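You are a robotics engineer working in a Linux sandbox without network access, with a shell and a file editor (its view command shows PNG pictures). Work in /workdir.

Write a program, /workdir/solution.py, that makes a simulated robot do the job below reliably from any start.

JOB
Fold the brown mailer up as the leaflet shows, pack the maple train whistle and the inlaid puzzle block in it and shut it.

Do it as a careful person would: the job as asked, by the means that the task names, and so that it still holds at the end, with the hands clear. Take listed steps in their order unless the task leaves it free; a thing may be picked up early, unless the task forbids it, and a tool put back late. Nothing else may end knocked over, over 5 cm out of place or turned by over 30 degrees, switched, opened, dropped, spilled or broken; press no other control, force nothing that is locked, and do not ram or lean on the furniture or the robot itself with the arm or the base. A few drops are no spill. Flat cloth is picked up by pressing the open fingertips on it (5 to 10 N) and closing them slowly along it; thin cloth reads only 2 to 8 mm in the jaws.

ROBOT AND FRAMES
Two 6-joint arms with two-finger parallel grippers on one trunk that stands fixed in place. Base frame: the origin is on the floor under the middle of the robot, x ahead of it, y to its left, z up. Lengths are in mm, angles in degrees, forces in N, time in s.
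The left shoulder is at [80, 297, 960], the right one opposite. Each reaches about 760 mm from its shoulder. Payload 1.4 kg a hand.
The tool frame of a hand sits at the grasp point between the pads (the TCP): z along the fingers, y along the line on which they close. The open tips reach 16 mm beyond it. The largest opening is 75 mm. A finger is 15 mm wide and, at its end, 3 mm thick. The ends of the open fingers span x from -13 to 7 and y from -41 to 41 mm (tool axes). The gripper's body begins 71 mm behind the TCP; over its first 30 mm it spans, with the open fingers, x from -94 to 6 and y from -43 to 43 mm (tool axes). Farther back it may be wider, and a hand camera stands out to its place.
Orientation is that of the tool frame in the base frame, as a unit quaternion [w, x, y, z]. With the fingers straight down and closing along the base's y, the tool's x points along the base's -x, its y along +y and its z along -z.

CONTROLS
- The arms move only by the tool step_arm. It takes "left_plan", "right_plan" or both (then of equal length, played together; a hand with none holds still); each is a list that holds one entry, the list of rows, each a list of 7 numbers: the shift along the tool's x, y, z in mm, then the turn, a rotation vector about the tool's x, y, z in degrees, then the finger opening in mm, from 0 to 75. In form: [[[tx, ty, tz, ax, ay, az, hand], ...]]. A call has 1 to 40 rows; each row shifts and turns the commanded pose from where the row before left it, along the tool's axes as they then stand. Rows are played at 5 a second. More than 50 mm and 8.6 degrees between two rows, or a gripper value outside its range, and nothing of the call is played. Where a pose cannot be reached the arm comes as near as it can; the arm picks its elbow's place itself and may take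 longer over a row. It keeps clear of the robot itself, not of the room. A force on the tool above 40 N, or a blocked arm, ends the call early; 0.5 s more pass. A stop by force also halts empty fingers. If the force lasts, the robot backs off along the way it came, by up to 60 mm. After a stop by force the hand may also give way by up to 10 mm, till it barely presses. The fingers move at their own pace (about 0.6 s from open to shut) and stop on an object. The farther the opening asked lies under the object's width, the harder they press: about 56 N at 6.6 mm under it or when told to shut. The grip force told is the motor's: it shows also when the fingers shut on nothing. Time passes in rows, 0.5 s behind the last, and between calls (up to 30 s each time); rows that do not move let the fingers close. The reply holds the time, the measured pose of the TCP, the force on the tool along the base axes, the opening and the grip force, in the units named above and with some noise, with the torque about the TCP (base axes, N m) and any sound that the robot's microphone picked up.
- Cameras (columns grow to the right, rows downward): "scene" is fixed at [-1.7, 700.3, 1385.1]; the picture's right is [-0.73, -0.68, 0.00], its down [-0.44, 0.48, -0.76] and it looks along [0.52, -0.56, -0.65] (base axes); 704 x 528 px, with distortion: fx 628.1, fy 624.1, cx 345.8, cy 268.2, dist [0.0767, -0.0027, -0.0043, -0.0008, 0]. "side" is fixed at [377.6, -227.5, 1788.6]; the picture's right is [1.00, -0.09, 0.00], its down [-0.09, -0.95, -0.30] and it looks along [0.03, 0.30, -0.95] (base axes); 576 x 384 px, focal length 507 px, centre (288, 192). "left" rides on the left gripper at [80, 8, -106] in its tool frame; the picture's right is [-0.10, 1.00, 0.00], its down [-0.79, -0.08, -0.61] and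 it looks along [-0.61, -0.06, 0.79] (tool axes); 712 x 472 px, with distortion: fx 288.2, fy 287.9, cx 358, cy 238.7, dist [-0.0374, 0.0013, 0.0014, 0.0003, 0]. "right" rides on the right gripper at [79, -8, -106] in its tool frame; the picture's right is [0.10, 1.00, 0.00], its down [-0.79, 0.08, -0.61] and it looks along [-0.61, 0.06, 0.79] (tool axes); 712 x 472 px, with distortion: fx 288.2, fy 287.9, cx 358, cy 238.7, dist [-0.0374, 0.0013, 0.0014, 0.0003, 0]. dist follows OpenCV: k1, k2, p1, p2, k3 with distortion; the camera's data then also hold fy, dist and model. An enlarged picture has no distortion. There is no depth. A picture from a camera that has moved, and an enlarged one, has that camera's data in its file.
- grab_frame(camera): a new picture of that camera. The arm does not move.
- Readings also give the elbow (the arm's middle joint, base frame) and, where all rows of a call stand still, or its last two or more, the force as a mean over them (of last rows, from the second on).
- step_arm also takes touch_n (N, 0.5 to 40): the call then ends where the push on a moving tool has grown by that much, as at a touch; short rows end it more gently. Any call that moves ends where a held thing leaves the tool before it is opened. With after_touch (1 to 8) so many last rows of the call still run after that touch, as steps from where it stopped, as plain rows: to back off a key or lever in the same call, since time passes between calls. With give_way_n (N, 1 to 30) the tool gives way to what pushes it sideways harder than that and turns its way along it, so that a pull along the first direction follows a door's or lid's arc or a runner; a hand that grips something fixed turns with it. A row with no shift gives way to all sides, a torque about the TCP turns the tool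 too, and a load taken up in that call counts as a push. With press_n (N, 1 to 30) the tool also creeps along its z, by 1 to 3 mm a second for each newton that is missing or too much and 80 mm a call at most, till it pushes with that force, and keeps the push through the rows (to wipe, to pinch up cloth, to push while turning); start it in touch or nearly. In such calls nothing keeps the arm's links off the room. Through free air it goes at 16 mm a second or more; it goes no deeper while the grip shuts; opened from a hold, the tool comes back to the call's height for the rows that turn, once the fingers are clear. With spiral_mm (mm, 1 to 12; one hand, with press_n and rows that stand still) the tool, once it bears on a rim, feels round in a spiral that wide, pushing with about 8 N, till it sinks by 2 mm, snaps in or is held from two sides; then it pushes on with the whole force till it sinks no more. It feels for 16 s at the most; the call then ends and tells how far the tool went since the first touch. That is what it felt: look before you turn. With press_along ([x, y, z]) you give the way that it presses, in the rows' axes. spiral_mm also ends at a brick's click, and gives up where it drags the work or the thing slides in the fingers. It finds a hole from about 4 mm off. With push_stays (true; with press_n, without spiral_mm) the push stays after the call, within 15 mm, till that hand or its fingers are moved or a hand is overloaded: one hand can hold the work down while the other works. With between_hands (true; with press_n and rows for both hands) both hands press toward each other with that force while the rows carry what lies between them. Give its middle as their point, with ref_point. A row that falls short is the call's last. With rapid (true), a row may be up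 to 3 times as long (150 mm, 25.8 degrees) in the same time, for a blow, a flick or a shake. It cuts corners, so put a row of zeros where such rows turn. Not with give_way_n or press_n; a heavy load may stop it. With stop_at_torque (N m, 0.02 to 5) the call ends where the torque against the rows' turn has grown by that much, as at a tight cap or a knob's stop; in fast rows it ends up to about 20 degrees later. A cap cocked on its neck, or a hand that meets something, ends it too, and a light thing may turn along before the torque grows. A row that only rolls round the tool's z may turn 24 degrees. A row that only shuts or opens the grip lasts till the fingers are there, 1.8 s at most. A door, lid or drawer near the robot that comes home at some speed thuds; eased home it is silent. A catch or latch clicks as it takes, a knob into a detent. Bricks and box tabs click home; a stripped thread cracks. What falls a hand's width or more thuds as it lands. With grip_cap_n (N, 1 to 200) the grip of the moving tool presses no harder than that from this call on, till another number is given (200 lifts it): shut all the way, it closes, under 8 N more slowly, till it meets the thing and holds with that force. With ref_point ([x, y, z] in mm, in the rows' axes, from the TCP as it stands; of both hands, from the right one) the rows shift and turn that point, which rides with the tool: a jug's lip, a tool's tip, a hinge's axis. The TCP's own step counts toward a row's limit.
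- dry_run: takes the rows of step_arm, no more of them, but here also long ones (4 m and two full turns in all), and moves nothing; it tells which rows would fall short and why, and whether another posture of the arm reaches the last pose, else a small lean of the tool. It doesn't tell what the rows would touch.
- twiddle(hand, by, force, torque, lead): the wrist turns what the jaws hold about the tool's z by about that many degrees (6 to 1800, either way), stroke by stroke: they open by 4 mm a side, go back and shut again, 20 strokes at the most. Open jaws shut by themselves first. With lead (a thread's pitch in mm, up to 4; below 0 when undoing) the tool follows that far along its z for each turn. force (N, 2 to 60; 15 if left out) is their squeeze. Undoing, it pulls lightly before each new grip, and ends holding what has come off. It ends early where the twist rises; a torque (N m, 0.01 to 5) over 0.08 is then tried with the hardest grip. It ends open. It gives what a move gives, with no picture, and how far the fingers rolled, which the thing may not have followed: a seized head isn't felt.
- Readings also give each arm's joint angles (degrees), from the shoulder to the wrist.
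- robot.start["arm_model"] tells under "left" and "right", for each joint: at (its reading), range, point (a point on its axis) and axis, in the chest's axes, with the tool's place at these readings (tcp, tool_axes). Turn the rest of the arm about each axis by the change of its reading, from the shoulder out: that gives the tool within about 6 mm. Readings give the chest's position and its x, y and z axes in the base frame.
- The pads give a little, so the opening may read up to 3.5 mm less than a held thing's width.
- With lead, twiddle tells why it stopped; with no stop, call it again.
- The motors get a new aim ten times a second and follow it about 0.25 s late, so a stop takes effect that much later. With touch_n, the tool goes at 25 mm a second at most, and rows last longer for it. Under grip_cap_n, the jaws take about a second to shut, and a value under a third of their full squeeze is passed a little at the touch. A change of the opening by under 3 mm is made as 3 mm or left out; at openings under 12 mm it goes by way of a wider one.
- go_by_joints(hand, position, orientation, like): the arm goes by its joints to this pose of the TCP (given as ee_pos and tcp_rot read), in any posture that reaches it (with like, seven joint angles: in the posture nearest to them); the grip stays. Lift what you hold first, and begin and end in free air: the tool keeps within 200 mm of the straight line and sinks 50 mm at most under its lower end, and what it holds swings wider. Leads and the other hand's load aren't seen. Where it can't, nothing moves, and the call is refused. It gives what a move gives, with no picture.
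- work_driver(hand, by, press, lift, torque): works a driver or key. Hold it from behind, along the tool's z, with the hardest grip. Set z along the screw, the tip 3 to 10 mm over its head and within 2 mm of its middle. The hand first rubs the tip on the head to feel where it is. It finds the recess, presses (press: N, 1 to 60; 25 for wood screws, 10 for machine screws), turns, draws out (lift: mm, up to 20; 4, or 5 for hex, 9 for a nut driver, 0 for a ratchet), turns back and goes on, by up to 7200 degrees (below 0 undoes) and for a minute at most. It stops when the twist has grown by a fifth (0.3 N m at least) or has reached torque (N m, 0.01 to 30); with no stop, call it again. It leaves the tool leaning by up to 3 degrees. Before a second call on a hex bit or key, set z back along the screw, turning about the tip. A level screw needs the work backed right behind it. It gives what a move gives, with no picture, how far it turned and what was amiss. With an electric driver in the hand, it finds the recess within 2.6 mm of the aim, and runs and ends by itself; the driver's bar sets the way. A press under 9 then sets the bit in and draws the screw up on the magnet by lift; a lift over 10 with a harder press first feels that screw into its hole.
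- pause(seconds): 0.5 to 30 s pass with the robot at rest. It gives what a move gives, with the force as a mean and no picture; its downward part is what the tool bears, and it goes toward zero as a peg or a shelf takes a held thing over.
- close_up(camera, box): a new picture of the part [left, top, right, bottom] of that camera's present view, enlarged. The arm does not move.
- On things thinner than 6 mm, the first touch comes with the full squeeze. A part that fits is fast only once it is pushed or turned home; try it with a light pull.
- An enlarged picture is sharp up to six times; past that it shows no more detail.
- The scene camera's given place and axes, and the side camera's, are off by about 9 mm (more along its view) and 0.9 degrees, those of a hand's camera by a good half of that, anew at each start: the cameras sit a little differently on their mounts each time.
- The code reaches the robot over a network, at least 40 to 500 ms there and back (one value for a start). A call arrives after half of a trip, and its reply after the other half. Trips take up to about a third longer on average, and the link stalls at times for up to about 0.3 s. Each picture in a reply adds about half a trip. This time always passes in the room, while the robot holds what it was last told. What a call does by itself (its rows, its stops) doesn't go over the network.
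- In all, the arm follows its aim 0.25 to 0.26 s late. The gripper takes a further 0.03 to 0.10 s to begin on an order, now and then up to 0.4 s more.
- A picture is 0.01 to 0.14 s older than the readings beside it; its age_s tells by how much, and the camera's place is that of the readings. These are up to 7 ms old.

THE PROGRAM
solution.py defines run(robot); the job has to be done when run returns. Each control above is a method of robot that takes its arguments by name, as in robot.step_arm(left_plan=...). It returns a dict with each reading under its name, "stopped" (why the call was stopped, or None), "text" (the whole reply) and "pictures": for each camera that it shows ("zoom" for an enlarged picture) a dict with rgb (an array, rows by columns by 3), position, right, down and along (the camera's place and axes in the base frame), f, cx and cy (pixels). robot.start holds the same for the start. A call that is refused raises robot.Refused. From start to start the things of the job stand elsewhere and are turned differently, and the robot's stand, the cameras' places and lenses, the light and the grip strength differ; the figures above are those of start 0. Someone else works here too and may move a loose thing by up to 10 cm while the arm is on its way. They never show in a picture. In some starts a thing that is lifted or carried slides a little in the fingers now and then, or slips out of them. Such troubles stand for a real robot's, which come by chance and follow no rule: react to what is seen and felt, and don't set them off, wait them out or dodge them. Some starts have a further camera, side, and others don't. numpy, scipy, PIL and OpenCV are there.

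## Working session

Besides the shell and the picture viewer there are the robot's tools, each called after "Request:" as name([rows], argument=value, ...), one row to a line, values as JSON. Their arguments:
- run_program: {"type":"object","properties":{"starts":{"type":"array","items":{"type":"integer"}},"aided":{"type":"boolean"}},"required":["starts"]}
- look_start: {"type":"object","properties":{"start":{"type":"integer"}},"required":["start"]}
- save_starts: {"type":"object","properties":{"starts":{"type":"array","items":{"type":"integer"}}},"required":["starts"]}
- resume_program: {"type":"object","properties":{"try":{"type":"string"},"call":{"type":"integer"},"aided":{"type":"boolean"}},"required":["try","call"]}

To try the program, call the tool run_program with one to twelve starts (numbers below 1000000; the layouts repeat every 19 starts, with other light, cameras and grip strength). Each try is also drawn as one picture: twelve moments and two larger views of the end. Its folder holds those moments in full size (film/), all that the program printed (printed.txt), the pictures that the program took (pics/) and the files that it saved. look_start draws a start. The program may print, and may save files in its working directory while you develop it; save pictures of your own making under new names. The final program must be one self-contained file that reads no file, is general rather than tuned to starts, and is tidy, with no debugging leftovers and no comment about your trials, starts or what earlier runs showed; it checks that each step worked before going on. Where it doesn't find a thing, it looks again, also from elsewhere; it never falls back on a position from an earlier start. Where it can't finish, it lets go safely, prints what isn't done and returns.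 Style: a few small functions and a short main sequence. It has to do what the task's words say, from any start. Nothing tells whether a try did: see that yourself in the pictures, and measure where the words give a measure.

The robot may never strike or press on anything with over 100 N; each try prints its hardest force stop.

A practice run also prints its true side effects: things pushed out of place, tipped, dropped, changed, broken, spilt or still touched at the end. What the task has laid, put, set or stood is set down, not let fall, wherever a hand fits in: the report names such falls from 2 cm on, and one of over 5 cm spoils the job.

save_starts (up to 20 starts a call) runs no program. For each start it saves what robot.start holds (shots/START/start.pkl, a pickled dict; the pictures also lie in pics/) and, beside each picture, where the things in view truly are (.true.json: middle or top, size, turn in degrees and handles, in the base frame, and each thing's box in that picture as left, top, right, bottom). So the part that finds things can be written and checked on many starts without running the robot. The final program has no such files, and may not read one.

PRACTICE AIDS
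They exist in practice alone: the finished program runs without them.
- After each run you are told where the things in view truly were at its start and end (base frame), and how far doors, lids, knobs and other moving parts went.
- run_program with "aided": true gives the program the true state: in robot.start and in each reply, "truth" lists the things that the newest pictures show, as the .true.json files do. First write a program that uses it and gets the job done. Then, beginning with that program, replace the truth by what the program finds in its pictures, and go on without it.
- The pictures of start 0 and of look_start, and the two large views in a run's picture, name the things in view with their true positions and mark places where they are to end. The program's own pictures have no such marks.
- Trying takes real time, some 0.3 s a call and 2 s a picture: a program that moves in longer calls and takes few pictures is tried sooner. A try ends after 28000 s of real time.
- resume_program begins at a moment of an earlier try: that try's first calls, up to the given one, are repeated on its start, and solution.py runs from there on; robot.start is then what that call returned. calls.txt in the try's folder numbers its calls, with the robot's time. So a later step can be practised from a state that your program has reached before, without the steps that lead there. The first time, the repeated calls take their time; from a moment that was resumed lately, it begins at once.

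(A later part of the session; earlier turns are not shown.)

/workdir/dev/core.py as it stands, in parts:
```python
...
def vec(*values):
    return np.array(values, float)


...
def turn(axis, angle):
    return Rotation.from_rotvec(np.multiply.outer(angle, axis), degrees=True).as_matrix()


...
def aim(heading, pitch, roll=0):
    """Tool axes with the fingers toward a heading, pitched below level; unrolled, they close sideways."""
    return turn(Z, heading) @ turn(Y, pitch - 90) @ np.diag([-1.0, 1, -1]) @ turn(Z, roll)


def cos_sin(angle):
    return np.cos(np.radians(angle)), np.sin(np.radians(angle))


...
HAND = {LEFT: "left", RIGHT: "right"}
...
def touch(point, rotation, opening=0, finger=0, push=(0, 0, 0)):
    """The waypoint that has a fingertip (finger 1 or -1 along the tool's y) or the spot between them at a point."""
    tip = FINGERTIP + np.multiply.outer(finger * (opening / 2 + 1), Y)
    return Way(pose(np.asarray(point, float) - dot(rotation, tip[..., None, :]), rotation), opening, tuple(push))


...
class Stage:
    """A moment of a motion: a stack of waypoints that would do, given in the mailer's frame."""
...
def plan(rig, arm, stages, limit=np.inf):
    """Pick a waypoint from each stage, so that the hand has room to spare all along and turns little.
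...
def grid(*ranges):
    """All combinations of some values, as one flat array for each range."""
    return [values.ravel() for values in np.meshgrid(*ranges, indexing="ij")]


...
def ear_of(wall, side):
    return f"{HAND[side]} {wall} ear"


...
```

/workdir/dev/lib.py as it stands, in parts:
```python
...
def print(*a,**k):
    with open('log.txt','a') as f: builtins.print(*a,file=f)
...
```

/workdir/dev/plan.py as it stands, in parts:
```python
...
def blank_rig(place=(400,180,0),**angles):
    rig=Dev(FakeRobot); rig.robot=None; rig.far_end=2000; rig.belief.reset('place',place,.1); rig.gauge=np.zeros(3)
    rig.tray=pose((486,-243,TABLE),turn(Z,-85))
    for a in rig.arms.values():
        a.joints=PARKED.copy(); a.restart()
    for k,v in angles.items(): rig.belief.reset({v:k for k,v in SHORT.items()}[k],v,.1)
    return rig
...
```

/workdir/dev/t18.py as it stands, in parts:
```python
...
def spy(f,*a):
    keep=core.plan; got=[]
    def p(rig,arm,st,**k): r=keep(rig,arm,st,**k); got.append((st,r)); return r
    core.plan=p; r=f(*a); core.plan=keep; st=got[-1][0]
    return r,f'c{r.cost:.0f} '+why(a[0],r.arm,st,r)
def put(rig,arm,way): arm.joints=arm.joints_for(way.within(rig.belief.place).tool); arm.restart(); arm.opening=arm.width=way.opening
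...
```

```bash
cd /workdir; cat src/g_walls.py; cat dev/harness.py; cat dev/plan.py; cat solution.py
```

```text
# ---------------------------------------------------------------- lifting flat panels, moving the blank, raising walls

OUTWARD = {"front": -1, "back": 1}
EAR_LENGTH = 55.3


def ear_of(wall, side):
    return f"{HAND[side]} {wall} ear"


def springs_back_to(angle):
    """Where a crease comes to rest after it has been folded this far."""
    return 0.57 * angle - 6.6


def pry_plan(rig, arm, name, along, width):
    """With one fingertip in a flat panel's crease and one at its edge, the hand leans over and takes the edge along."""
    panel = PANELS[name]
    crease = panel_pose(panel.parent, rig.belief.angles) @ pose(panel.hinge * (1, 1, 0) + along * X,
                                                                axes_from(Z, np.cross(panel.axis, Z)))
    flat = [other for other in PANELS if panel_pose(other, rig.belief.angles)[2, 2] > 0.94]
    heading, pitch = grid((90, -90), range(45, 130, 5))

    def stage(lean, height, opening, push=0):
        rotation = turn(Y, lean) @ aim(heading, pitch)
        ways = touch((10, 0, height), rotation, opening, np.sign(rotation[:, 0, 1]), (0, 0, -push)).within(crease)
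        return Stage(ways, {}, ("table", name, *flat), ((pitch - 90) / 40) ** 2, np.arange(len(pitch)))

    span = width + 10
    return plan(rig, arm, [stage(-3.5, 15, 75), stage(-3.5, 3, 75, 12), stage(-3.5, 3, span, 12), stage(-1.5, 3, span, 12),
                           stage(12, 3, width, 12), stage(52, 3, width - 3, 12), stage(52, 15, 75), stage(20, 60, 75)])


def pry(rig, found):
    arm = found.arm
    hover, down, closed, levelled, begun, leaning, loose, clear = (way.within(rig.belief.place) for way in found.ways)
    travel(rig, arm, hover)
    rig.settle(arm)
    rig.move({arm: [replace(down, push=(0, 0, 0)), down]}, pace=6, rest=2)
    shutting = [closed] * 2 + [closed.toward(levelled, share) for share in np.linspace(0, 1, 10)]
    rig.move({arm: [replace(way, opening=0) for way in shutting]}, grip_cap_n=6)
    rig.st("caught", arm)
    leans = [levelled.toward(begun, 0.4), levelled.toward(begun, 0.7), begun, leaning]
    rig.move({arm: [replace(way, opening=0) for way in leans]}, pace=12)
    rig.st("leant", arm)
    rig.move({arm: [replace(leaning, opening=75, push=(0, 0, -3)), loose, clear]}, grip_cap_n=200)


def ear_stages(rig, wall, side, folds, places=None):
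    """Stages that pinch an ear's corner and then carry its wall through some angles, the ear bending as suits the arm."""
    ear, angles = ear_of(wall, side), rig.belief.angles
    slant, flip, bend = grid(range(30, 111, 10), (1, -1), range(-40, 81, 5))
    corner = np.column_stack([OUTWARD[wall] * (59 + np.interp(slant, (0, 45, 90), (48, 40, 27))),
                              side * (95 + np.interp(slant, (0, 45, 90), (20, 35, 47))), np.full(len(slant), BOARD / 2)])
    fingers = -between(OUTWARD[wall] * X, side * Y, slant)
    grasps, families = pose(corner, axes_from(fingers, flip[:, None] * np.cross(Z, fingers))), slant * flip
    now, first = panel_pose(ear, angles) @ grasps, panel_pose(ear, {wall: folds[0], ear: bend}) @ grasps
    around = pose(apply(now, -7 * Z) - apply(first, -7 * Z)) @ first
    lower_tip = apply(around, FINGERTIP)[:, 2] - 17 * abs(around[:, 2, 1])
    around = pose(np.clip(7 - lower_tip, 0, 9)[:, None] * around[:, :3, 1] * np.sign(around[:, 2:3, 1])) @ around
    askew = 0.004 * ((bend - angles[ear]) ** 2 + (folds[0] - angles[wall]) ** 2)
    stages = [Stage(Way(pose(-35 * now[:, :3, 2]) @ around, 32), {}, (ear,), askew, families),
              Stage(Way(around, 32), {}, (ear,), askew, families)]
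    for fold, place in zip(folds, places or [None] * len(folds)):
        least, most = np.interp(fold, (0, 90, 145), (-10, -25, -40)), np.interp(fold, (90, 120, 145), (80, 10, -10))
        stages.append(Stage(Way(panel_pose(ear, {wall: fold, ear: bend}) @ grasps, 0), {wall: fold}, (ear,),
                            1e3 * ((bend < least) | (bend > most)), families, place))
    return stages


def pinch(rig, arm, outside, around, held):
    """Bring the open fingers round a panel's edge and shut them on it; tells whether they hold it."""
    travel(rig, arm, outside)
    rig.settle(arm)
    rig.move({arm: [around]}, pace=8, rest=2)
    rig.st("around", arm)
    rig.move({arm: [around.toward(held, share) for share in (0.25, 0.5, 0.75, 1)]}, pace=8, rest=3, grip_cap_n=200)
    if arm.squeeze < 25:
        rig.st("weak", arm)
        rig.move({arm: [replace(held, opening=20)]}, rest=2, grip_cap_n=100)
        rig.move({arm: [held]}, rest=3)
    rig.st("shut", arm)
    return arm.width > 0.8


def let_go(rig, arm, way):
    """Open the fingers on the way to a waypoint and draw them back from there."""
    way = replace(way, opening=32, push=(0, 0, 0))
    rig.move({arm: [replace(arm.way, opening=20, push=(0, 0, 0)), way]}, pace=15)
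    back = easiest(arm, [[way.shifted(up * Z - (45 - up) * way.tool[:3, 2])] for up in (0, 20, 40)])
    rig.move({arm: back}, pace=15)
    rig.st("away", arm)


def wall_plans(rig, wall):
    """Ways to fold a wall farther by one of its ears, with the angles that they pass; the best first."""
    angles, found = rig.belief.angles, []
    for side in HAND:
        if angles[wall] + angles[ear_of(wall, side)] > 18:
            for head_start in (0, 15, 30) if angles[wall] > 12 else (0,):
                folds = np.r_[angles[wall] + head_start:138:14, 145]
                stages = ear_stages(rig, wall, side, folds)
                found += [(plan(rig, arm, stages, limit=25), folds) for arm in rig.arms.values()]
    found = [(each, folds[:len(each.ways) - 2]) for each, folds in found if len(each.ways) > 3]
    return sorted(found, key=lambda item: item[0].cost - item[1][-1])


def fold_by_ear(rig, found, folds):
    arm, (outside, around, *ways) = found.arm, (way.within(rig.belief.place) for way in found.ways)
    if pinch(rig, arm, outside, around, ways[0]):
        for way in ways[1:]:
            rig.move({arm: [replace(way, push=(0, 0, -3))]}, pace=12, rest=0)
            rig.st("fold", arm)
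        rig.call("pause", seconds=25)
        rest = springs_back_to(folds[-1])
        rig.move({arm: [replace(way, push=(0, 0, -1.5)) for way, fold in zip(ways, folds) if fold > rest + 22][::-1]}, pace=12)
        rig.st("back", arm)
        ways = [ways[abs(folds - rest - 8).argmin()]]
    let_go(rig, arm, ways[0])


def shift_plans(rig, side, wall, target):
    """Ways to drag the blank to a place, or part of the way, by a lifted ear of a flat wall; the best first."""
    places = [pose((x, y, TABLE), turn(Z, heading)) for x, y, heading in np.linspace(rig.belief["place"], target, 6)]
    stages = ear_stages(rig, wall, side, [rig.belief[wall]] * len(places), places)
    return sorted(((plan(rig, arm, stages, limit=25), places) for arm in rig.arms.values()),
                  key=lambda item: item[0].cost - 15 * len(item[0].ways))


def shift_by_ear(rig, found, places):
    arm, (outside, around, *ways) = found.arm, map(Way.within, found.ways, places[:1] * 2 + places)
    if pinch(rig, arm, outside, around, ways[0]):
        rig.move({arm: ways}, pace=15)
        rig.st("dragged", arm)
    let_go(rig, arm, arm.way)


def lift_ear(rig, wall, worth):
    """Pry up the ear of a flat wall that would be worth most once it is up."""
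    def merit(side):
        with rig.belief.supposing({ear_of(wall, side): 30}):
            return worth(side)

    choices = [(pry_plan(rig, arm, ear_of(wall, side), OUTWARD[wall] * 83, EAR_LENGTH), merit(side))
               for side in HAND for arm in rig.arms.values()]
    pry(rig, max(choices, key=lambda choice: choice[1] - choice[0].cost)[0])


def off_place(rig, target):
    off = abs(rig.belief["place"] - target)
    return max(off / (12, 15, 5))


def shift_flat(rig, wall, target):
    """One step toward having the blank at a place, while a wall of it is still flat."""
    def merit(item):
        return 15 * len(item[0].ways) - item[0].cost

    lifted = [side for side in HAND if rig.belief[ear_of(wall, side)] > 18]
    found = [item for side in lifted for item in shift_plans(rig, side, wall, target) if len(item[0].ways) > 4]
    if found:
        shift_by_ear(rig, *max(found, key=merit))
    else:
        lift_ear(rig, wall, lambda side: merit(shift_plans(rig, side, wall, target)[0]) - 1e3 * (side in lifted))


def raise_wall(rig, wall, target):
    for _ in range(10):
        rig.observe()
        if rig.belief[wall] > 72:
            return
        if rig.belief[wall] < 12 and off_place(rig, target) > 1:
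            shift_flat(rig, wall, target)
        elif found := wall_plans(rig, wall):
            log(found[0][0].arm.name, found[0][1], found[0][0].cost, np.round(found[0][0].spares))
            fold_by_ear(rig, *found[0])
        else:
            lift_ear(rig, wall, lambda side: max([folds[-1] - each.cost for each, folds in wall_plans(rig, wall)] + [0]))
        for arm in rig.arms.values():
            park(rig, arm)
    raise Unfinished(f"the {wall} wall does not stand")
"""dev harness round the core: logging, truth, marks for resume"""
import sys,os,re,pickle,copy,builtins,glob,time
sys.path.insert(0,'/workdir/dev')
import core
from core import *
import model, geo
np.set_printoptions(precision=1,suppress=True,linewidth=190)
def log(*a):
    with open('log.txt','a') as f: builtins.print(*a,file=f)
core.log=log
def say(*a): log(*a); builtins.print(*a)
TRUE={'front wall':'front','back wall':'back','lid':'lid','tuck flap':'tuck'}
SHORT={'front':'F','back':'B','lid':'lid','tuck':'tuck'}
for s,k in (('left','L'),('right','R')):
    for a,b_,c in (('outer wall','outer','O'),('wall top','rim','T'),('inner wall','inner','I'),('front ear','front ear','f'),('back ear','back ear','b'),('lid wing','wing','W')):
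        TRUE[f'{s} {a}']=f'{s} {b_}'; SHORT[f'{s} {b_}']=k+c
class Dev(Rig):
    watch=0; touching=(); tray=pose((486,-243,TABLE),turn(Z,-85))
    def __init__(s,robot):
        super().__init__(robot); s.n=0; s.truth={}; s.marks={}; s.note(robot.start); s.t=0; s.keep=[]
    def note(s,r):
        for t in r.get('truth',[]) or []: s.truth[t['name'].replace('brown mailer ','')]=t
    def call(s,control,**k):
        s.n+=1
        if s.robot is None:
            for a in s.arms.values(): a.joints=a.goal; a.reading=linkage(a.side,a.goal)[2]; a.width=a.opening
            return {'stopped':None,'text':''}
        try: r=super().call(control,**k)
        except s.robot.Refused as e:
            log('REFUSED',s.n,e); s.n-=1; raise
        s.note(r); s.t=r.get('time',s.t)
        if control not in('grab_frame','close_up'):
            for l in r['text'].split('\n'):
                if l.strip() and not re.match(r'(time|stops so far|left_|right_|chest|(left|right) joints allow)',l): log('   >>',s.n,l[:260])
        return r
    def look(s,camera):
        if s.robot is not None: return super().look(camera)
    def picture(s,camera):
        if s.robot is None: return
        p=super().picture(camera)
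        os.makedirs('obs',exist_ok=True)
        data={k:v for k,v in p.data.items() if k!='rgb'}
        pickle.dump(dict(n=s.n,camera=camera,data=data,reading={a.side:a.reading for a in s.arms.values()},width={a.side:a.width for a in s.arms.values()},belief=copy.deepcopy(s.belief),truth=copy.deepcopy(s.truth)),open(f'obs/{s.n:03d}.pkl','wb'))
        return p
    def move(s,paths,*a,**k):
        worst=(99,); cur={arm:arm.way for arm in s.arms.values()}; low=(99,)
        for leg in range(max(map(len,paths.values()))):
            nxt={arm:(paths[arm][min(leg,len(paths[arm])-1)] if arm in paths else cur[arm]) for arm in cur}
            for arm in paths:
                q=arm.joints_for(nxt[arm].tool); low=min(low,(round(joint_margin(q)),leg,arm.name,q.round().tolist()))
            if np.linalg.norm(nxt[s.left].tool[:3,3]-nxt[s.right].tool[:3,3])<330 and (leg%2==0 or leg==max(map(len,paths.values()))-1):
                worst=min(worst,(round(model.arm_gap(nxt[s.left].tool,nxt[s.left].opening,nxt[s.right].tool,nxt[s.right].opening)),leg))
            cur=nxt
        for arm in paths:
            g=min(model.body_gap(arm.name,w.tool) for w in paths[arm][::2]+paths[arm][-1:])
            if g<5: log('!! platform',s.n+1,arm.name,round(g))
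        for arm in paths:
            if s.watch:
                g=s.gaps(arm,paths[arm][-1],s.watch); g={k:v for k,v in g.items() if k not in s.touching}
                if g: log('!! near',s.n+1,arm.name,g)
        if worst[0]<8: log('!! hands gap',s.n+1,worst)
        if low[0]<0: log('!! reach',s.n+1,low)
        return super().move(paths,*a,**k)
    def fake(s,name,a):
        if s.robot is None: s.truth[{v:k for k,v in TRUE.items()}[name]]={'now':a}; s.belief.reset(name,a,.05)
    def true_angles(s): return {TRUE[k]:t['now'] for k,t in s.truth.items() if k in TRUE}
    def true_place(s):
        m=s.truth['brown mailer']; return vec(*m['centre'][:2],wrapped(m['yaw']+90,180))
    def state(s):
        if 'brown mailer' not in s.truth: return ''
        a=s.true_angles(); m=s.truth['brown mailer']
        return ' '.join(f'{SHORT[k]}={a[k]:.0f}' for k in HINGES if abs(a.get(k,0))>0.6)+f" | {s.true_place()} z{m['centre'][2]:.0f} t{m.get('tilt')}"
    def tip(s,arm,finger=0): return apply(inverse(s.belief.place)@arm.tool,FINGERTIP+finger*(arm.width/2+1)*Y)
    def st(s,tag,*arms,finger=0):
        log(f'[{s.n}] {tag}',*[f'{a.name[0]}{s.tip(a,finger)} F{(s.belief.place[:3,:3].T@a.force).round().astype(int)} w{a.width:.0f}/{getattr(a,"squeeze",0):.0f}' for a in arms],s.state())
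    def mark(s,name):
        s.marks[name]=pickle.dumps({k:v for k,v in s.__dict__.items() if k not in('robot','marks')})
        pickle.dump(s.marks,open('marks.pkl','wb')); say('MARK',name,s.n,f't={s.t:.0f}',s.state())
    def sync(s,doubt=0.05):
        "take the angles and the place's change from the truth"
        for k,v in s.true_angles().items(): s.belief.reset(k,v,doubt)
        s.belief.mean[s.belief.slots['place']]=s.true_place()+s.gauge
    def observe(s): s.sync(); log(f'[{s.n}] t={s.t:.0f} observe',s.state())
    def set_gauge(s): s.gauge=s.belief['place']-s.true_place(); log('gauge',s.gauge)
    def gaps(s,arm,way=None,lim=8):
        M=arm.tool if way is None else way.tool
        return model.box_gaps(M,arm.width if way is None else way.opening,{SHORT[k]:v for k,v in s.belief.angles.items()},s.belief.place,arm.name,lim)
def resume(robot,run,name):
    marks=pickle.load(open(glob.glob(f'/workdir/runs/{run}*')[0]+'/marks.pkl','rb'))
    s=Dev.__new__(Dev); s.__dict__.update(pickle.loads(marks[name])); s.robot=robot; s.marks={name:marks[name]}; s.far_end=getattr(s,'far_end',710)
    for a in s.arms.values() if robot else ():
        before=a.reading; a.read(robot.start) if 'left_ee_pos' in robot.start else None
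        if abs(before-a.reading).max()>1: say('RESUME MISMATCH',a.name,before[:3,3],a.reading[:3,3])
    return s
def begin(robot):
    rig=Dev(robot); rig.belief.reset('place',rig.true_place(),(1,1,.3))
    rig.far_end=apply(rig.belief.place,[(286,70,0),(286,-70,0)])[:,0].max()+10
    for arm in rig.arms.values(): park(rig,arm)
    for arm in (rig.left,rig.right):
        calibrate(rig,arm); park(rig,arm); log(arm.name,rig.belief[arm.name],rig.belief.doubt(arm.name))
    rig.set_gauge()
    if 'side' in robot.start['pictures']: rig.picture('side')
    return rig
"""offline feasibility helpers"""
import sys; sys.path.insert(0,'/workdir/dev')
from harness import *
LAY=[(315,253,-24),(330,99,-13),(371,273,8),(468,237,37),(332,276,16),(389,175,-37),(397,57,-13),(264,111,3),(329,240,22),(409,166,8),(467,205,32),(356,51,-6),(367,205,-21),(299,222,-5),(303,160,7),(418,30,4),(325,108,4),(472,242,-39),(276,164,26)]
def PL(x,y,h): return pose((x,y,TABLE),turn(Z,h))
FLAT={k:0. for k in HINGES}
E0=np.zeros(15)
def margin(side,tool): return joint_margin(readings_for(side,tool,E0))
_c={}
def cloud(g):
    g=round(g)
    if g not in _c:
        P=model.gripper_parts(g); _c[g]=(np.vstack([P['f+'][::3],P['f-'][::3]]),np.vstack([P[k][::2] for k in model.BODY]))
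    return _c[g]
def dist(name,M,pts):
    L=apply(inverse(M),pts); d2=outside_by(name,L); dz=abs(L[:,2]-1.5)-1.5
    return np.where((d2<0)&(dz<0),np.maximum(d2,dz),np.hypot(np.maximum(d2,0),np.maximum(dz,0))).min()
def gaps(tool,g,ang,touching=()):
    "tool in box frame"
    f,b=(apply(tool,c) for c in cloud(g)); al=np.vstack([f,b]); out={'table':al[:,2].min()}
    for k,M in panel_poses(np.eye(4),ang).items(): out[k]=dist(k,M,b if k in touching else al)
    return out
def worst(d): k=min(d,key=d.get); return round(d[k]),SHORT.get(k,k)
def platform(tool):
    body=apply(tool,[(8,0,16),(100,0,-120),(-44,0,-190)]+[(x,y,-80) for x in(-94,6) for y in(-64,64)])
    return np.maximum(body[:,0]-160,body[:,2]-872).min()
def grasp(sx,side,r,d,phi,flip):
    c,s=cos_sin(phi)
    return pose((sx*(59+r),side*(95+d),1.5),axes_from(-vec(sx*c,side*s,0),flip*vec(sx*s,-side*c,0)))
class FakeRobot:
    start=pickle.load(open('/workdir/shots/9/start.pkl','rb'))
def blank_rig(place=(400,180,0),**angles):
    rig=Dev(FakeRobot); rig.robot=None; rig.far_end=2000; rig.belief.reset('place',place,.1); rig.gauge=np.zeros(3)
    rig.tray=pose((486,-243,TABLE),turn(Z,-85))
    for a in rig.arms.values():
        a.joints=PARKED.copy(); a.restart()
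    for k,v in angles.items(): rig.belief.reset({v:k for k,v in SHORT.items()}[k],v,.1)
    return rig
def why(rig,arm,stages,p):
    out=[]
    for st,w in zip(stages,p.ways):
        pl=rig.belief.place if st.place is None else st.place; r=Room(rig,arm,pl,st.angles,st.touching); w=w.within(pl); s=r.spare(w)
        q=arm.joints_for(w.tool); m=np.minimum(q-JOINT_LOW,JOINT_HIGH-q); d={**r.last,f'j{m.argmin()+1}':m.min()-5,'plat':ease(arm,w)-4.99}; k=min(d,key=d.get)
        out.append(f'{s:.0f}{SHORT.get(k,k)[:4]}')
    return ' '.join(out)
import sys; sys.path.insert(0,'/workdir/dev')
from plan import *
def run(robot):
    rig=resume(robot,'039','F'); L,R=rig.left,rig.right
    for side in (1,-1):
        W,H=rig.arms[side],rig.arms[-side]
        rig.observe(); hold(rig,H)
        for wall in OUTWARD:
            rig.observe(); fold_ear(rig,W,wall,side)
        if side==1:
            park(rig,W); let_go(rig,H,H.way); park(rig,H)
    rig.mark('ears')
```

```bash
cd /workdir; ls runs | tail -5; ls runs/040_start9 runs/040_start9/film; cat dev/last.sh dev/mont.py dev/dry.py dev/build.py; cat dev/t18.py; sed -n 1,200p dev/model.py
```

```text
036_start9
037_start9
038_start9
039_start9
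040_start9
runs/040_start9:
calls.txt
film
film.png
log.txt
marks.pkl
printed.txt
solution.py

runs/040_start9/film:
00_67s.png
01_86s.png
02_108s.png
03_129s.png
04_178s.png
05_239s.png
06_282s.png
07_334s.png
08_397s.png
09_481s.png
10_591s.png
11_681s.png
d=$(ls -dt /workdir/runs/${2}* | head -1); echo $d; cut -c1-${1:-200} $d/log.txt
#!/usr/bin/env python3
"""mont.py [run] [-c cols] [-w width] [-n numbers,..] : montage of the pictures a run took"""
import sys,glob,cv2,numpy as np,argparse,os
ap=argparse.ArgumentParser(); ap.add_argument('run',nargs='?'); ap.add_argument('-c',type=int,default=3); ap.add_argument('-w',type=int,default=528); ap.add_argument('-r',default=None); ap.add_argument('-g',default='pics/*.png'); ap.add_argument('-o',default='m'); ap.add_argument('--gamma',type=float,default=1)
a=ap.parse_args()
run=sorted(glob.glob('/workdir/runs/*'),key=os.path.getmtime)[-1] if not a.run else glob.glob(f'/workdir/runs/{a.run}*')[0]
fs=[f for f in sorted(glob.glob(run+'/'+a.g)) if not os.path.basename(f).startswith('000_')]
if a.r: fs=eval('fs['+a.r+']') if ':' in a.r else [fs[int(i)] for i in a.r.split(',')]
H=a.w*3//4; ims=[]
for f in fs:
    im=cv2.imread(f); k=min(a.w/im.shape[1],H/im.shape[0]); im=cv2.resize(im,None,fx=k,fy=k,interpolation=cv2.INTER_AREA)
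    if a.gamma!=1: im=(255*(im/255.)**a.gamma).astype(np.uint8)
    c=np.zeros((H,a.w,3),np.uint8); c[:im.shape[0],:im.shape[1]]=im[:H,:a.w]; cv2.putText(c,os.path.basename(f)[:-4],(4,16),0,0.55,(0,0,255),2); ims.append(c)
while len(ims)%a.c: ims.append(np.zeros_like(ims[0]))
cv2.imwrite(f'/workdir/my/{a.o}.png',np.vstack([np.hstack(ims[i:i+a.c]) for i in range(0,len(ims),a.c)])); print(run,len(fs))
import sys,os; os.makedirs('/tmp/dry',exist_ok=True); os.chdir('/tmp/dry'); open('log.txt','w'); sys.path.insert(0,'/workdir')
import solution
try: solution.run(None)
finally: print(''.join(l[:200].rstrip()+'\n' for l in open('log.txt') if l.startswith('!!') or '-a' in sys.argv))
"""concatenate src/*.py into dev/core.py (and, with 'final', solution.py)"""
import glob,sys
def build():
    text='\n\n'.join(open(f).read() for f in sorted(glob.glob('/workdir/src/[a-z]_*.py')))
    open('/workdir/dev/core.py','w').write(text); return text
if __name__=='__main__':
    t=build()
    if 'final' in sys.argv: open('/workdir/solution.py','w').write(t)
    print(t.count('\n'),'lines')
from plan import *
import core
def spy(f,*a):
    keep=core.plan; got=[]
    def p(rig,arm,st,**k): r=keep(rig,arm,st,**k); got.append((st,r)); return r
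    core.plan=p; r=f(*a); core.plan=keep; st=got[-1][0]
    return r,f'c{r.cost:.0f} '+why(a[0],r.arm,st,r)
def put(rig,arm,way): arm.joints=arm.joints_for(way.within(rig.belief.place).tool); arm.restart(); arm.opening=arm.width=way.opening
def parkit(arm): arm.joints=PARKED.copy(); arm.restart()
if __name__=='__main__':
  for pl in [(422,194,16),(380,170,0),(380,170,18),(380,270,0),(380,270,18),(350,200,10)]:
    for side in (1,-1):
        rig=blank_rig(pl,F=82,B=77); W,H=rig.arms[side],rig.arms[-side]
        h,t=spy(hold_plan,rig,H); put(rig,H,h.ways[-1]); print(pl,side,'hold',t,h.ways[-1].tool[:3,2],end=' ')
        for wall in OUTWARD: print('|',wall,spy(ear_plan,rig,W,wall,side)[1],end=' ')
        print()
from geo import *
import cv2
from scipy.spatial import ConvexHull, cKDTree
from scipy.spatial.distance import cdist
def mir(p): return [(x,-y) for x,y in p][::-1]
def sym(p): return p+mir(p)
EAR=[(62,95),(116,95),(114,125.5),(100,150.3),(66,150.3),(62,147)]
PAN={'base':(None,None,None,sym([(59,98.2),(-59,98.2)])),
 'F':('base',(-59,0),(0,1),sym([(-59,95.7),(-118.3,95.7)])),
 'B':('base',(59,0),(0,-1),sym([(118.5,95.7),(59,95.7)])),
 'lid':('B',(118.3,0),(0,-1),sym([(233.7,88),(118.5,88)])),
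 'tuck':('lid',(233.7,0),(0,-1),sym([(286.5,60),(284,71),(276,80),(264,82.7),(233.7,82.7)]))}
for s,k in ((1,'L'),(-1,'R')):
    m=(lambda p:p) if s>0 else mir
    PAN[k+'O']=('base',(0,98.2*s),(s,0),m([(60.6,98.2),(60.6,157.5),(-60.6,157.5),(-60.6,98.2)]))
    PAN[k+'T']=(k+'O',(0,157.3*s),(s,0),m([(56.6,157.3),(56.6,164),(-56.6,164),(-56.6,157.3)]))
    PAN[k+'I']=(k+'T',(0,164*s),(s,0),m([(56.3,164),(53.6,222),(-53.6,222),(-56.3,164)]))
    PAN[k+'f']=('F',(0,95*s),(s,0),m([(-x,y) for x,y in EAR][::-1]))
    PAN[k+'b']=('B',(0,95*s),(s,0),m(EAR))
    PAN[k+'W']=('lid',(0,87.7*s),(s,0),m([(121.5,88),(227,88),(209.5,137.5),(170.5,137.5),(154,129.5),(141,121),(132,113),(126,105),(122.3,96)]))
def frames(ang,B=np.eye(4)):
    out={}
    for k,(par,p,ax,_) in PAN.items():
        if par is None: out[k]=B; continue
        R=rot([*ax,0],ang.get(k,0)); c=A([*p,1.5]); out[k]=out[par]@T(c-R@c,R)
    return out
def hull_points(V,step):
    H=ConvexHull(V); pts=[]
    for t in H.simplices:
        a,b,c=V[t]; n=max(1,int(np.ceil(max(np.linalg.norm(a-b),np.linalg.norm(a-c),np.linalg.norm(b-c))/step)))
        i,j=np.meshgrid(np.arange(n+1),np.arange(n+1)); ok=i+j<=n
        pts.append(a+np.outer(i[ok]/n,b-a)+np.outer(j[ok]/n,c-a))
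    pts=np.vstack(pts); _,u=np.unique(np.round(pts/(step*.7)),axis=0,return_index=True)
    return np.vstack([pts[u],V])
def boxV(x,y,z): return A([(a,b,c) for a in x for b in y for c in z],float)
SEC=[(16,-4,2.3,0),(0,-18,4.5,0),(-13,-30,7,0),(-40,-58,18,1.5),(-52,-90,23,2.5),(-60,-94,26,3),(-71,-94,26,3)]
FINGER=[np.vstack([boxV((x,8),(yi,yo),(z,)) for z,x,yo,yi in SEC[i:i+2]]) for i in range(len(SEC)-1)]
ring=lambda r,z:A([(-44+r*np.cos(a),r*np.sin(a),z) for a in np.arange(12)*np.pi/6])
BODY={'plate':boxV((-94,6),(-43,43),(-71,-92)),'motor':np.vstack([ring(30,-92),ring(30,-195)]),'plug':boxV((-94,-72),(-16,16),(-92,-111)),
      'stalk':boxV((-15,80),(-12,12),(-118,-129)),'cam':boxV((-12,12),(-12,12),(-12,12))@rot([0,1,0],-37.5).T+[87,0,-118]}
FP=np.vstack([hull_points(V,3 if i<3 else 5) for i,V in enumerate(FINGER)]); BP={k:hull_points(V*A([1,1.6 if k=='cam' else 1,1]),8) for k,V in BODY.items()}
def gripper_parts(g): return {'f+':FP+[0,g/2,0],'f-':(FP+[0,g/2,0])*[1,-1,1],**BP}
def spheres(hand,q):
    P,ax,M=links(hand,q); O,S,E,Pp,W,_=P; n=ax[1]; ya=ax[4]*SIDE[hand]
    fo=unit(Pp-E); a=rot(n,13.77)@fo; K=Pp-245*a
    out=[]
    for u,v,r in ((S,E,40),(E,K,42),(K,Pp,35),(Pp-20*n,Pp+20*n,36),(W+25*ya,W+50*ya,36),(Pp,W+50*ya,30)):
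        for t in np.linspace(0,1,int(np.linalg.norm(u-v)/20)+2): out.append([*(u+(v-u)*t),r])
    return A(out)
def robot_cloud(hand,M,g,coarse=True):
    pts=np.vstack(list(gripper_parts(g).values()))
    if coarse: pts=pts[::5]
    q=ik(hand,M); S=spheres(hand,q) if q is not None else np.zeros((0,4))
    return tf(M,pts),S
def arm_gap(Ml,gl,Mr,gr):
    (pl,sl),(pr,sr)=robot_cloud('left',Ml,gl),robot_cloud('right',Mr,gr)
    d=cKDTree(pl).query(pr)[0].min()
    for p,s in ((pl,sr),(pr,sl)):
        if len(s): d=min(d,(cdist(p,s[:,:3])-s[:,3]).min())
    if len(sl) and len(sr): d=min(d,(cdist(sl[:,:3],sr[:,:3])-sl[:,3:]-sr[:,3]).min())
    return d
def body_gap(hand,M):
    p,s=robot_cloud(hand,M,75); s=s[-14:]
    f=lambda p:np.where((p[:,0]<160)&(p[:,2]<868),np.maximum(p[:,0]-160,p[:,2]-868),np.hypot(np.maximum(p[:,0]-160,0),np.maximum(p[:,2]-868,0)))
    return min(f(p).min(),(f(s)-s[:,3]).min() if len(s) else 999)
def panel_dist(k,Fk,pts):
    """signed distance of points to panel k"""
    L=tf(inv(Fk),pts); V=A(PAN[k][3],float); E=np.roll(V,-1,0)-V; N=np.column_stack([E[:,1],-E[:,0]]); N/=np.linalg.norm(N,axis=1)[:,None]
    if ((V.mean(0)-V[0])@N[0])>0: N=-N
    d2=((L[:,None,:2]-V)*N).sum(2).max(1); dz=np.abs(L[:,2]-1.5)-1.5
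    return np.where((d2<0)&(dz<0),np.maximum(d2,dz),np.hypot(np.maximum(d2,0),np.maximum(dz,0)))
def box_gaps(M,g,ang,B=np.eye(4),hand=None,lim=12):
    Fs=frames(ang,B); out={}
    for part,pts in gripper_parts(g).items():
        W=tf(M,pts)
        for k in PAN:
            d=panel_dist(k,Fs[k],W); i=d.argmin()
            if d[i]<lim and d[i]<out.get(k,(99,))[0]: out[k]=(round(float(d[i]),1),part,pts[i].round().astype(int).tolist())
        z=tf(inv(B),W)[:,2].min()
        if z<lim and z<out.get('table',(99,))[0]: out['table']=(round(float(z),1),part)
    if hand and ik(hand,M) is not None:
        S=spheres(hand,ik(hand,M))
        for k in PAN:
            d=(panel_dist(k,Fs[k],S[:,:3])-S[:,3]).min()
            if d<lim: out[k+'/arm']=round(float(d))
    return out
def draw(ang,B,hands,eye,size=460,span=520,centre=(20,0,60)):
    """orthographic z-buffer-free sketch; hands: {hand:(M,g)}"""
    v=-unit(eye); r=unit(np.cross(v,[0,0,1.] if abs(v[2])<.99 else [1,0,0])); d=np.cross(v,r); Rb=B[:3,:3]; v,r,d=Rb@v,Rb@r,Rb@d; c=tf(B,centre)
    P=[];C=[]
    for k,Fk in frames(ang,B).items():
        V=A(PAN[k][3],float); lo,hi=V.min(0),V.max(0); G=np.stack(np.meshgrid(np.arange(lo[0],hi[0],.7),np.arange(lo[1],hi[1],.7)),-1).reshape(-1,2); G=np.column_stack([G,np.full(len(G),1.5)])
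        E=np.roll(V,-1,0)-V; N=np.column_stack([E[:,1],-E[:,0]]); N/=np.linalg.norm(N,axis=1)[:,None]
        if ((V.mean(0)-V[0])@N[0])>0: N=-N
        e=((G[:,None,:2]-V)*N).sum(2).max(1); G=G[e<0]; e=e[e<0]
        sh=.55+.45*abs(Fk[:3,2]@unit([.3,.5,.8])); P.append(tf(Fk,G)); C.append(np.where(e[:,None]>-1.5,A([30,50,70]),A([120,175,215])*sh))
    for h,(M,g) in hands.items():
        col=A([200,110,60] if h=='left' else [70,70,210]); global DENSE
        if 'DENSE' not in globals(): DENSE=(np.vstack([hull_points(V,.9) for V in FINGER]),np.vstack([hull_points(V,1) for V in BODY.values()]))
        pts=np.vstack([DENSE[0]+[0,g/2,0],(DENSE[0]+[0,g/2,0])*[1,-1,1],DENSE[1]]); W=tf(M,pts); P.append(W); C.append(col*np.clip(.75-((W-M[:3,3])@v)[:,None]/250+.12*np.sin(pts[:,2:]/3),.25,1.2))
        q=ik(h,M)
        if q is not None:
            u=np.random.default_rng(0).normal(size=(1500,3)); u/=np.linalg.norm(u,axis=1)[:,None]
            for s in spheres(h,q)[-22:]: P.append(s[:3]+u*s[3]); C.append(np.tile(col*.8,(len(u),1)))
    P=np.vstack(P)-c; C=np.vstack(C); o=np.argsort(-(P@v)); P=P[o]; C=C[o]
    x=(P@r*size/span+size/2).astype(int); y=(P@d*size/span+size/2).astype(int); ok=(x>=0)&(y>=0)&(x<size)&(y<size)
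    im=np.full((size,size,3),235,np.uint8); im[y[ok],x[ok]]=np.clip(C[ok],0,255); return im
```

View /workdir/start0/pics/000_scene.png

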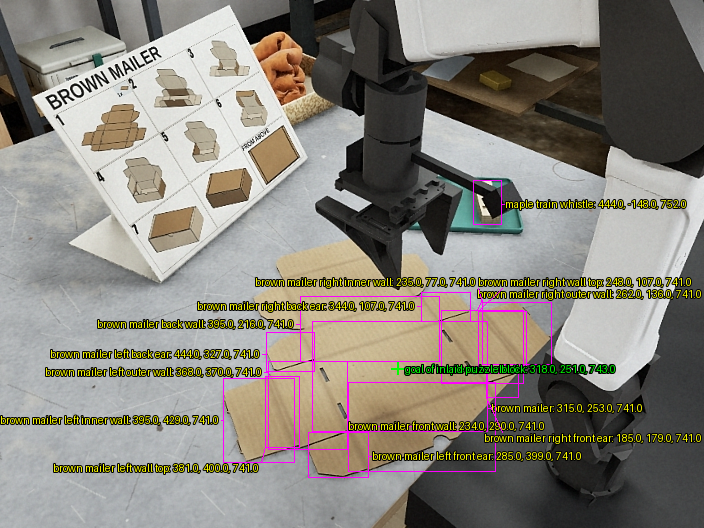

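View /workdir/runs/040_start9/film.png

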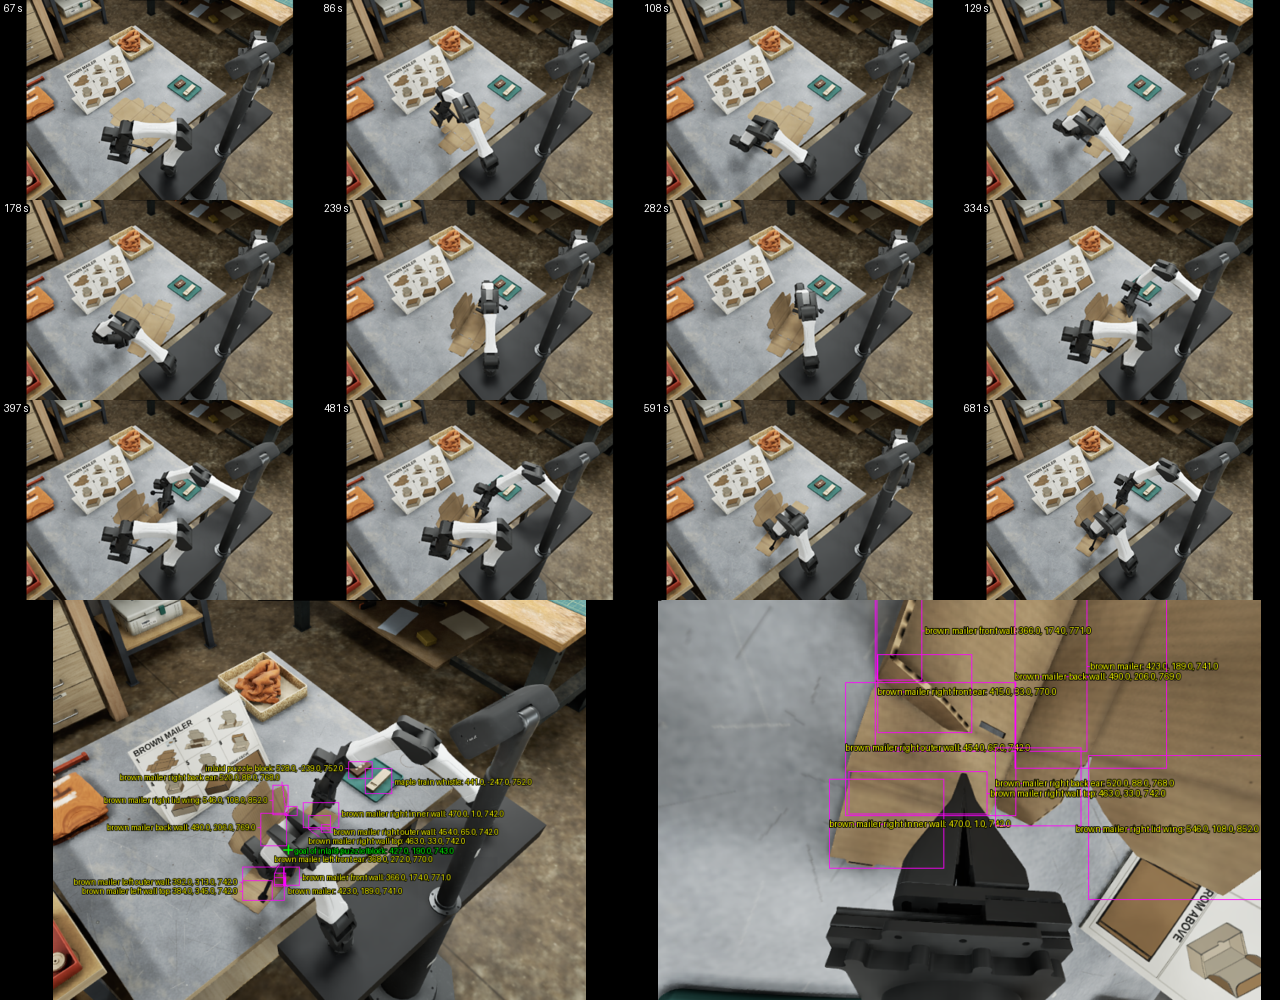

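```bash
cd /workdir; sh dev/last.sh 170 040
```

```text
/workdir/runs/040_start9
[150] t=471 observe F=85 B=77 Lf=-14 Lb=-4 RT=1 Rf=-4 Rb=-1 | [422. 194.  16.] z741 t0
hold [np.int64(76), np.int64(76), np.int64(76)] [16. 16.  7.] 0.2999759234026462
[155] around r[-61.5 -44.   42.8] F[-3 -2  1] w33/0 F=85 B=77 Lf=-14 Lb=-4 RT=1 RI=1 Rf=-4 Rb=-1 | [422. 194.  16.] z741 t0
[156] shut r[-61.6 -49.9  29.8] F[-3 -1  2] w2/53 F=92 B=76 Lf=-14 Lb=-4 RT=1 RI=1 Rf=-4 Rb=-1 | [419. 192.  15.] z741 t0
[156] t=486 observe F=92 B=76 Lf=-14 Lb=-4 RT=1 RI=1 Rf=-4 Rb=-1 | [419. 192.  15.] z741 t0
ear front 1 [ 1.  9. 12. 21. 21. 21. 11. 14. 13. 16. 31.] 4.806621575141411
[162] half l[-19.5 112.1  33.7] F[-2  1  1] w0/40 F=92 B=76 Lf=62 Lb=-4 RT=1 RI=1 Rf=-4 Rb=-1 | [427. 189.  14.] z742 t0
[164] swept l[-35.5  65.2  32. ] F[1 1 1] w0/41 F=92 B=76 Lf=152 Lb=-4 RT=1 RI=1 Rf=-4 Rb=-1 | [426. 189.  14.] z741 t0
[165] clear l[-14.2 145.9  76.3] F[-1  0 -1] w0/41 F=92 B=76 Lf=91 Lb=-4 RT=1 RI=1 Rf=-4 Rb=-1 | [426. 189.  14.] z741 t0
[165] t=526 observe F=92 B=76 Lf=91 Lb=-4 RT=1 RI=1 Rf=-4 Rb=-1 | [426. 189.  14.] z741 t0
ear back 1 [12.  9. 17. 16. 20. 23. 19. 15. 10. 22. 41.] 5.025922080604351
[169] half l[ 32.4 108.   36. ] F[ 2  1 -1] w0/40 F=92 B=76 Lf=91 Lb=74 RT=1 RI=1 Rf=-4 Rb=-1 | [425. 189.  15.] z741 t0
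[171] swept l[48.7 62.7 34.8] F[ 1  1 -1] w0/41 F=92 B=66 Lf=91 Lb=152 RT=1 RI=1 Rf=-3 Rb=-1 | [426. 189.  14.] z741 t0
[172] clear l[ 26.2 147.   76.6] F[ 0 -1 -2] w0/41 F=92 B=66 Lf=91 Lb=91 RT=1 RI=1 Rf=-3 Rb=-1 | [426. 189.  14.] z741 t0
[175] away r[-56.2 -74.7  69.1] F[2 2 0] w32/0 F=85 B=66 Lf=91 Lb=91 RT=1 RI=1 Rf=-3 Rb=-1 | [426. 189.  14.] z741 t0
[176] t=578 observe F=85 B=66 Lf=91 Lb=91 RT=1 RI=1 Rf=-3 Rb=-1 | [426. 189.  14.] z741 t0
hold [np.int64(78), np.int64(78), np.int64(78)] [16. 12. 13.] 0.23842505550555454
[182] around l[-61.2  28.5  47.8] F[0 1 2] w32/0 F=85 B=66 Lf=91 Lb=91 RT=1 RI=1 Rf=-3 Rb=-1 | [426. 189.  14.] z741 t0
[183] shut l[-61.7  32.2  42.4] F[-1  0  2] w2/54 F=90 B=67 Lf=91 Lb=91 RT=1 RI=1 Rf=-3 Rb=-1 | [424. 188.  14.] z742 t0
[183] t=593 observe F=90 B=67 Lf=91 Lb=91 RT=1 RI=1 Rf=-3 Rb=-1 | [424. 188.  14.] z742 t0
ear front -1 [10. 14. 19. 23. 24. 19. 17. 13.  5. 23. 37.] 3.905422551058958
[189] half r[ -19.3 -106.2   36.2] F[-3 -2  0] w0/41 F=90 B=67 Lf=91 Lb=91 RT=1 RI=1 Rf=78 Rb=-1 | [424. 189.  15.] z741 t0
[191] swept r[-36.9 -61.6  30.1] F[ 2  0 -1] w0/41 F=90 B=67 Lf=91 Lb=91 RT=1 RI=1 Rf=149 Rb=-1 | [424. 189.  15.] z741 t0
[192] clear r[ -27.1 -139.2   80.8] F[ 3  2 -1] w0/41 F=90 B=67 Lf=91 Lb=91 RT=1 RI=1 Rf=89 Rb=-1 | [424. 189.  15.] z741 t0
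[192] t=636 observe F=90 B=67 Lf=91 Lb=91 RT=1 RI=1 Rf=89 Rb=-1 | [424. 189.  15.] z741 t0
ear back -1 [-21. -23.   5.  20.  19.  16.   9.  11.   7.  20.  27.] 3257.932802068876
!! reach 198 (-16, 0, 'right', [26.0, 91.0, 14.0, 88.0, 36.0, -27.0])
[199] half r[ 15.1 -97.5   7.6] F[3 0 0] w0/41 F=89 B=69 Lf=91 Lb=91 Rf=89 Rb=-1 | [426. 189.  15.] z741 t0
[201] swept r[ 36.5 -55.9   6.9] F[3 1 3] w0/41 F=90 B=69 Lf=91 Lb=90 Rf=89 Rb=-1 | [427. 191.  15.] z741 t0
[202] clear r[  -3.3 -134.8   42.9] F[ 2  1 -1] w0/41 F=90 B=70 Lf=91 Lb=90 Rf=79 Rb=-1 | [423. 189.  14.] z741 t0
MARK ears 202 t=681 F=90 B=70 Lf=91 Lb=90 Rf=79 Rb=-1 | [423. 189.  14.] z741 t0
```

```bash
cd /workdir; cat >> src/h_sides.py <<'EOF'


def flap_of(side):
    return [f"{HAND[side]} {part}" for part in ("outer", "rim", "inner")]


def side_plan(rig, arm, side):
    """The shut fingers lift a side flap and bend it over; opening, they then roll it down round the ears."""
    pitch, along = grid(range(45, 91, 5), range(-35, 11, 5))

    def stage(y, z, lean, opening, folds):
        rotation = turn(X, -side * lean) @ aim(0, pitch)
        ways = touch(np.column_stack([along, 0 * along + side * y, 0 * along + z]), rotation, opening, -side)
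        touching = ("table", *flap_of(side), ear_of("front", side), ear_of("back", side))
        return Stage(ways, dict(zip(flap_of(side), folds)), touching, (along / 40) ** 2 + ((pitch - 90) / 80) ** 2)

    stages = [stage(255, 30, 50, 0, (0, 0, 0)), stage(235, 7, 50, 0, (0, 0, 0)), stage(205, 7, 50, 0, (0, 0, 0))]
    for rise in (25, 45, 65, 85):
        stages.append(stage(*(vec(98, 0) + 104 * vec(*cos_sin(rise))), np.interp(rise, (25, 85), (50, 28)), 0, (rise, 0, 0)))
    for dip in (-60, -35, -10, 15, 35, 55, 75):
        y, z = vec(93, 64) - 42 * vec(*cos_sin(dip))
        lean = np.interp(dip, (0, 65), (25, 0))
        stages.append(stage(y, z, lean, (102 - y) / cos_sin(lean)[0], (90, 45 + dip / 2, 45 + dip / 2)))
    return plan(rig, arm, [*stages, stage(94, 22, 0, 0, (90, 90, 90)), stage(80, 22, 0, 28, (90, 90, 90)),
                           stage(80, 85, 0, 28, (90, 90, 90))])
EOF
cd dev; python3 build.py; cat > t19.py <<'EOF'
from t18 import *
for pl in [(422,190,14),(380,170,0),(380,170,18),(380,270,0),(380,270,18),(350,200,10),(380,170,-15)]:
    for side in (1,-1):
        rig=blank_rig(pl,F=90,B=75,Lf=90,Lb=90,Rf=90,Rb=90); W,H=rig.arms[side],rig.arms[-side]
        h,t=spy(hold_plan,rig,H); put(rig,H,h.ways[-1]); print(pl,side,'hold',t,end=' ')
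        r,t=spy(side_plan,rig,W,side); print('|',t,[(45+5*(p//10),-35+5*(p%10)) for p in map(int,r.picks[2::6])])
EOF
python3 t19.py
```

```text
1085 lines
(422, 190, 14) 1 hold c0 15Rf 12Rf 13Rf | c1 17j4 17tabl 17tabl 29j4 34j4 27LW 22LW 12LW 17LW 12LW 16LW 15LW 15LW 14lid 14lid 14lid 30tuck [(85, 0), (75, 0), (70, 0)]
(422, 190, 14) -1 hold c0 15Lf 12Lf 13Lf | c2 25j3 17tabl 17tabl 29j3 25j3 15j3 15j3 21RW 17RW 12RW 16RW 15RW 13j3 18floo 17floo 17floo 12j3 [(85, 0), (75, 0), (65, 0)]
(380, 170, 0) 1 hold c0 15Rf 12Rf 13Rf | c1 9j4 17j4 17tabl 22j4 29j4 35LW 22LW 12LW 17LW 12LW 16LW 15LW 15LW 14lid 14lid 14lid 30tuck [(80, 0), (75, 0), (70, 0)]
(380, 170, 0) -1 hold c0 11j6 15Lf 14Lf | c2 25tray 5tray 17tabl 42j5 51j5 35RW 22RW 12RW 17RW 12RW 16RW 15RW 15RW 14lid 14lid 14lid 30tuck [(80, 0), (75, 0), (70, 0)]
(380, 170, 18) 1 hold c0 15Rf 12Rf 13Rf | c2 10plat 11plat 16plat 20plat 30plat 27LW 22LW 12LW 17LW 12LW 16LW 15LW 15LW 14lid 14lid 14lid 30tuck [(90, 0), (75, 0), (70, 0)]
(380, 170, 18) -1 hold c0 15Lf 12Lf 13Lf | c1 25tray 9tray 17tabl 32j5 36j3 27RW 22RW 12RW 17RW 12RW 16RW 15RW 15RW 14lid 14lid 14lid 24j3 [(85, 0), (75, 0), (70, 0)]
(380, 270, 0) 1 hold c0 15Rf 12Rf 13Rf | c2 10j4 11j4 13j4 12j4 15j4 25j4 31LW 21LW 17LW 12LW 16LW 15LW 15LW 14LW 14LW 14LW 30tuck [(70, 0), (75, 0), (70, 0)]
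(380, 270, 0) -1 hold c1 4j6 8j6 8j6 | c3 40tabl 17tabl 17tabl 46j5 53j5 27RW 22RW 12RW 17RW 12RW 16RW 15j3 9j3 9j3 10j3 10j3 10j3 [(85, 0), (75, 0), (55, -5)]
(380, 270, 18) 1 hold c0 15Rf 12Rf 13Rf | c2 1plat 7plat 11plat 15plat 20plat 27LW 22LW 12LW 17LW 12LW 16LW 15LW 15LW 14lid 14lid 14lid 30tuck [(85, 5), (75, 0), (70, 0)]
(380, 270, 18) -1 hold c0 9j6 15Lf 14Lf | c3 23j3 17tabl 17tabl 23j3 14j3 15j3 11j3 12j3 12j3 13j3 17j3 18j3 18j3 15j3 15F 15F 11j3 [(85, 0), (70, 0), (55, 0)]
(350, 200, 10) 1 hold c0 15Rf 12Rf 13Rf | c1 11plat 14plat 14plat 17plat 22plat 27LW 22LW 12LW 17LW 12LW 16LW 15LW 15LW 14lid 14lid 14lid 21plat [(85, 0), (75, 0), (70, 0)]
(350, 200, 10) -1 hold c0 9j6 13Lf 11Lf | c1 31tray 17tabl 17tabl 36j5 44j5 27RW 22RW 12RW 17RW 12RW 16RW 15RW 15RW 14lid 14lid 14lid 25j3 [(85, 0), (75, 0), (70, 0)]
(380, 170, -15) 1 hold c0 15Rf 12Rf 13Rf | c2 14j4 15j4 15j4 14j4 17j4 26j4 31LW 21LW 17LW 12LW 16LW 15LW 15LW 14LW 14LW 14LW 30tuck [(70, 0), (75, 0), (70, 0)]
(380, 170, -15) -1 hold c1 8j6 12j6 12j6 | c2 12plat 8tray 17tray 24plat 32plat 27RW 22RW 12RW 17RW 12RW 16RW 15RW 15RW 14lid 14lid 14lid 25j4 [(85, 0), (75, 0), (70, 0)]
```

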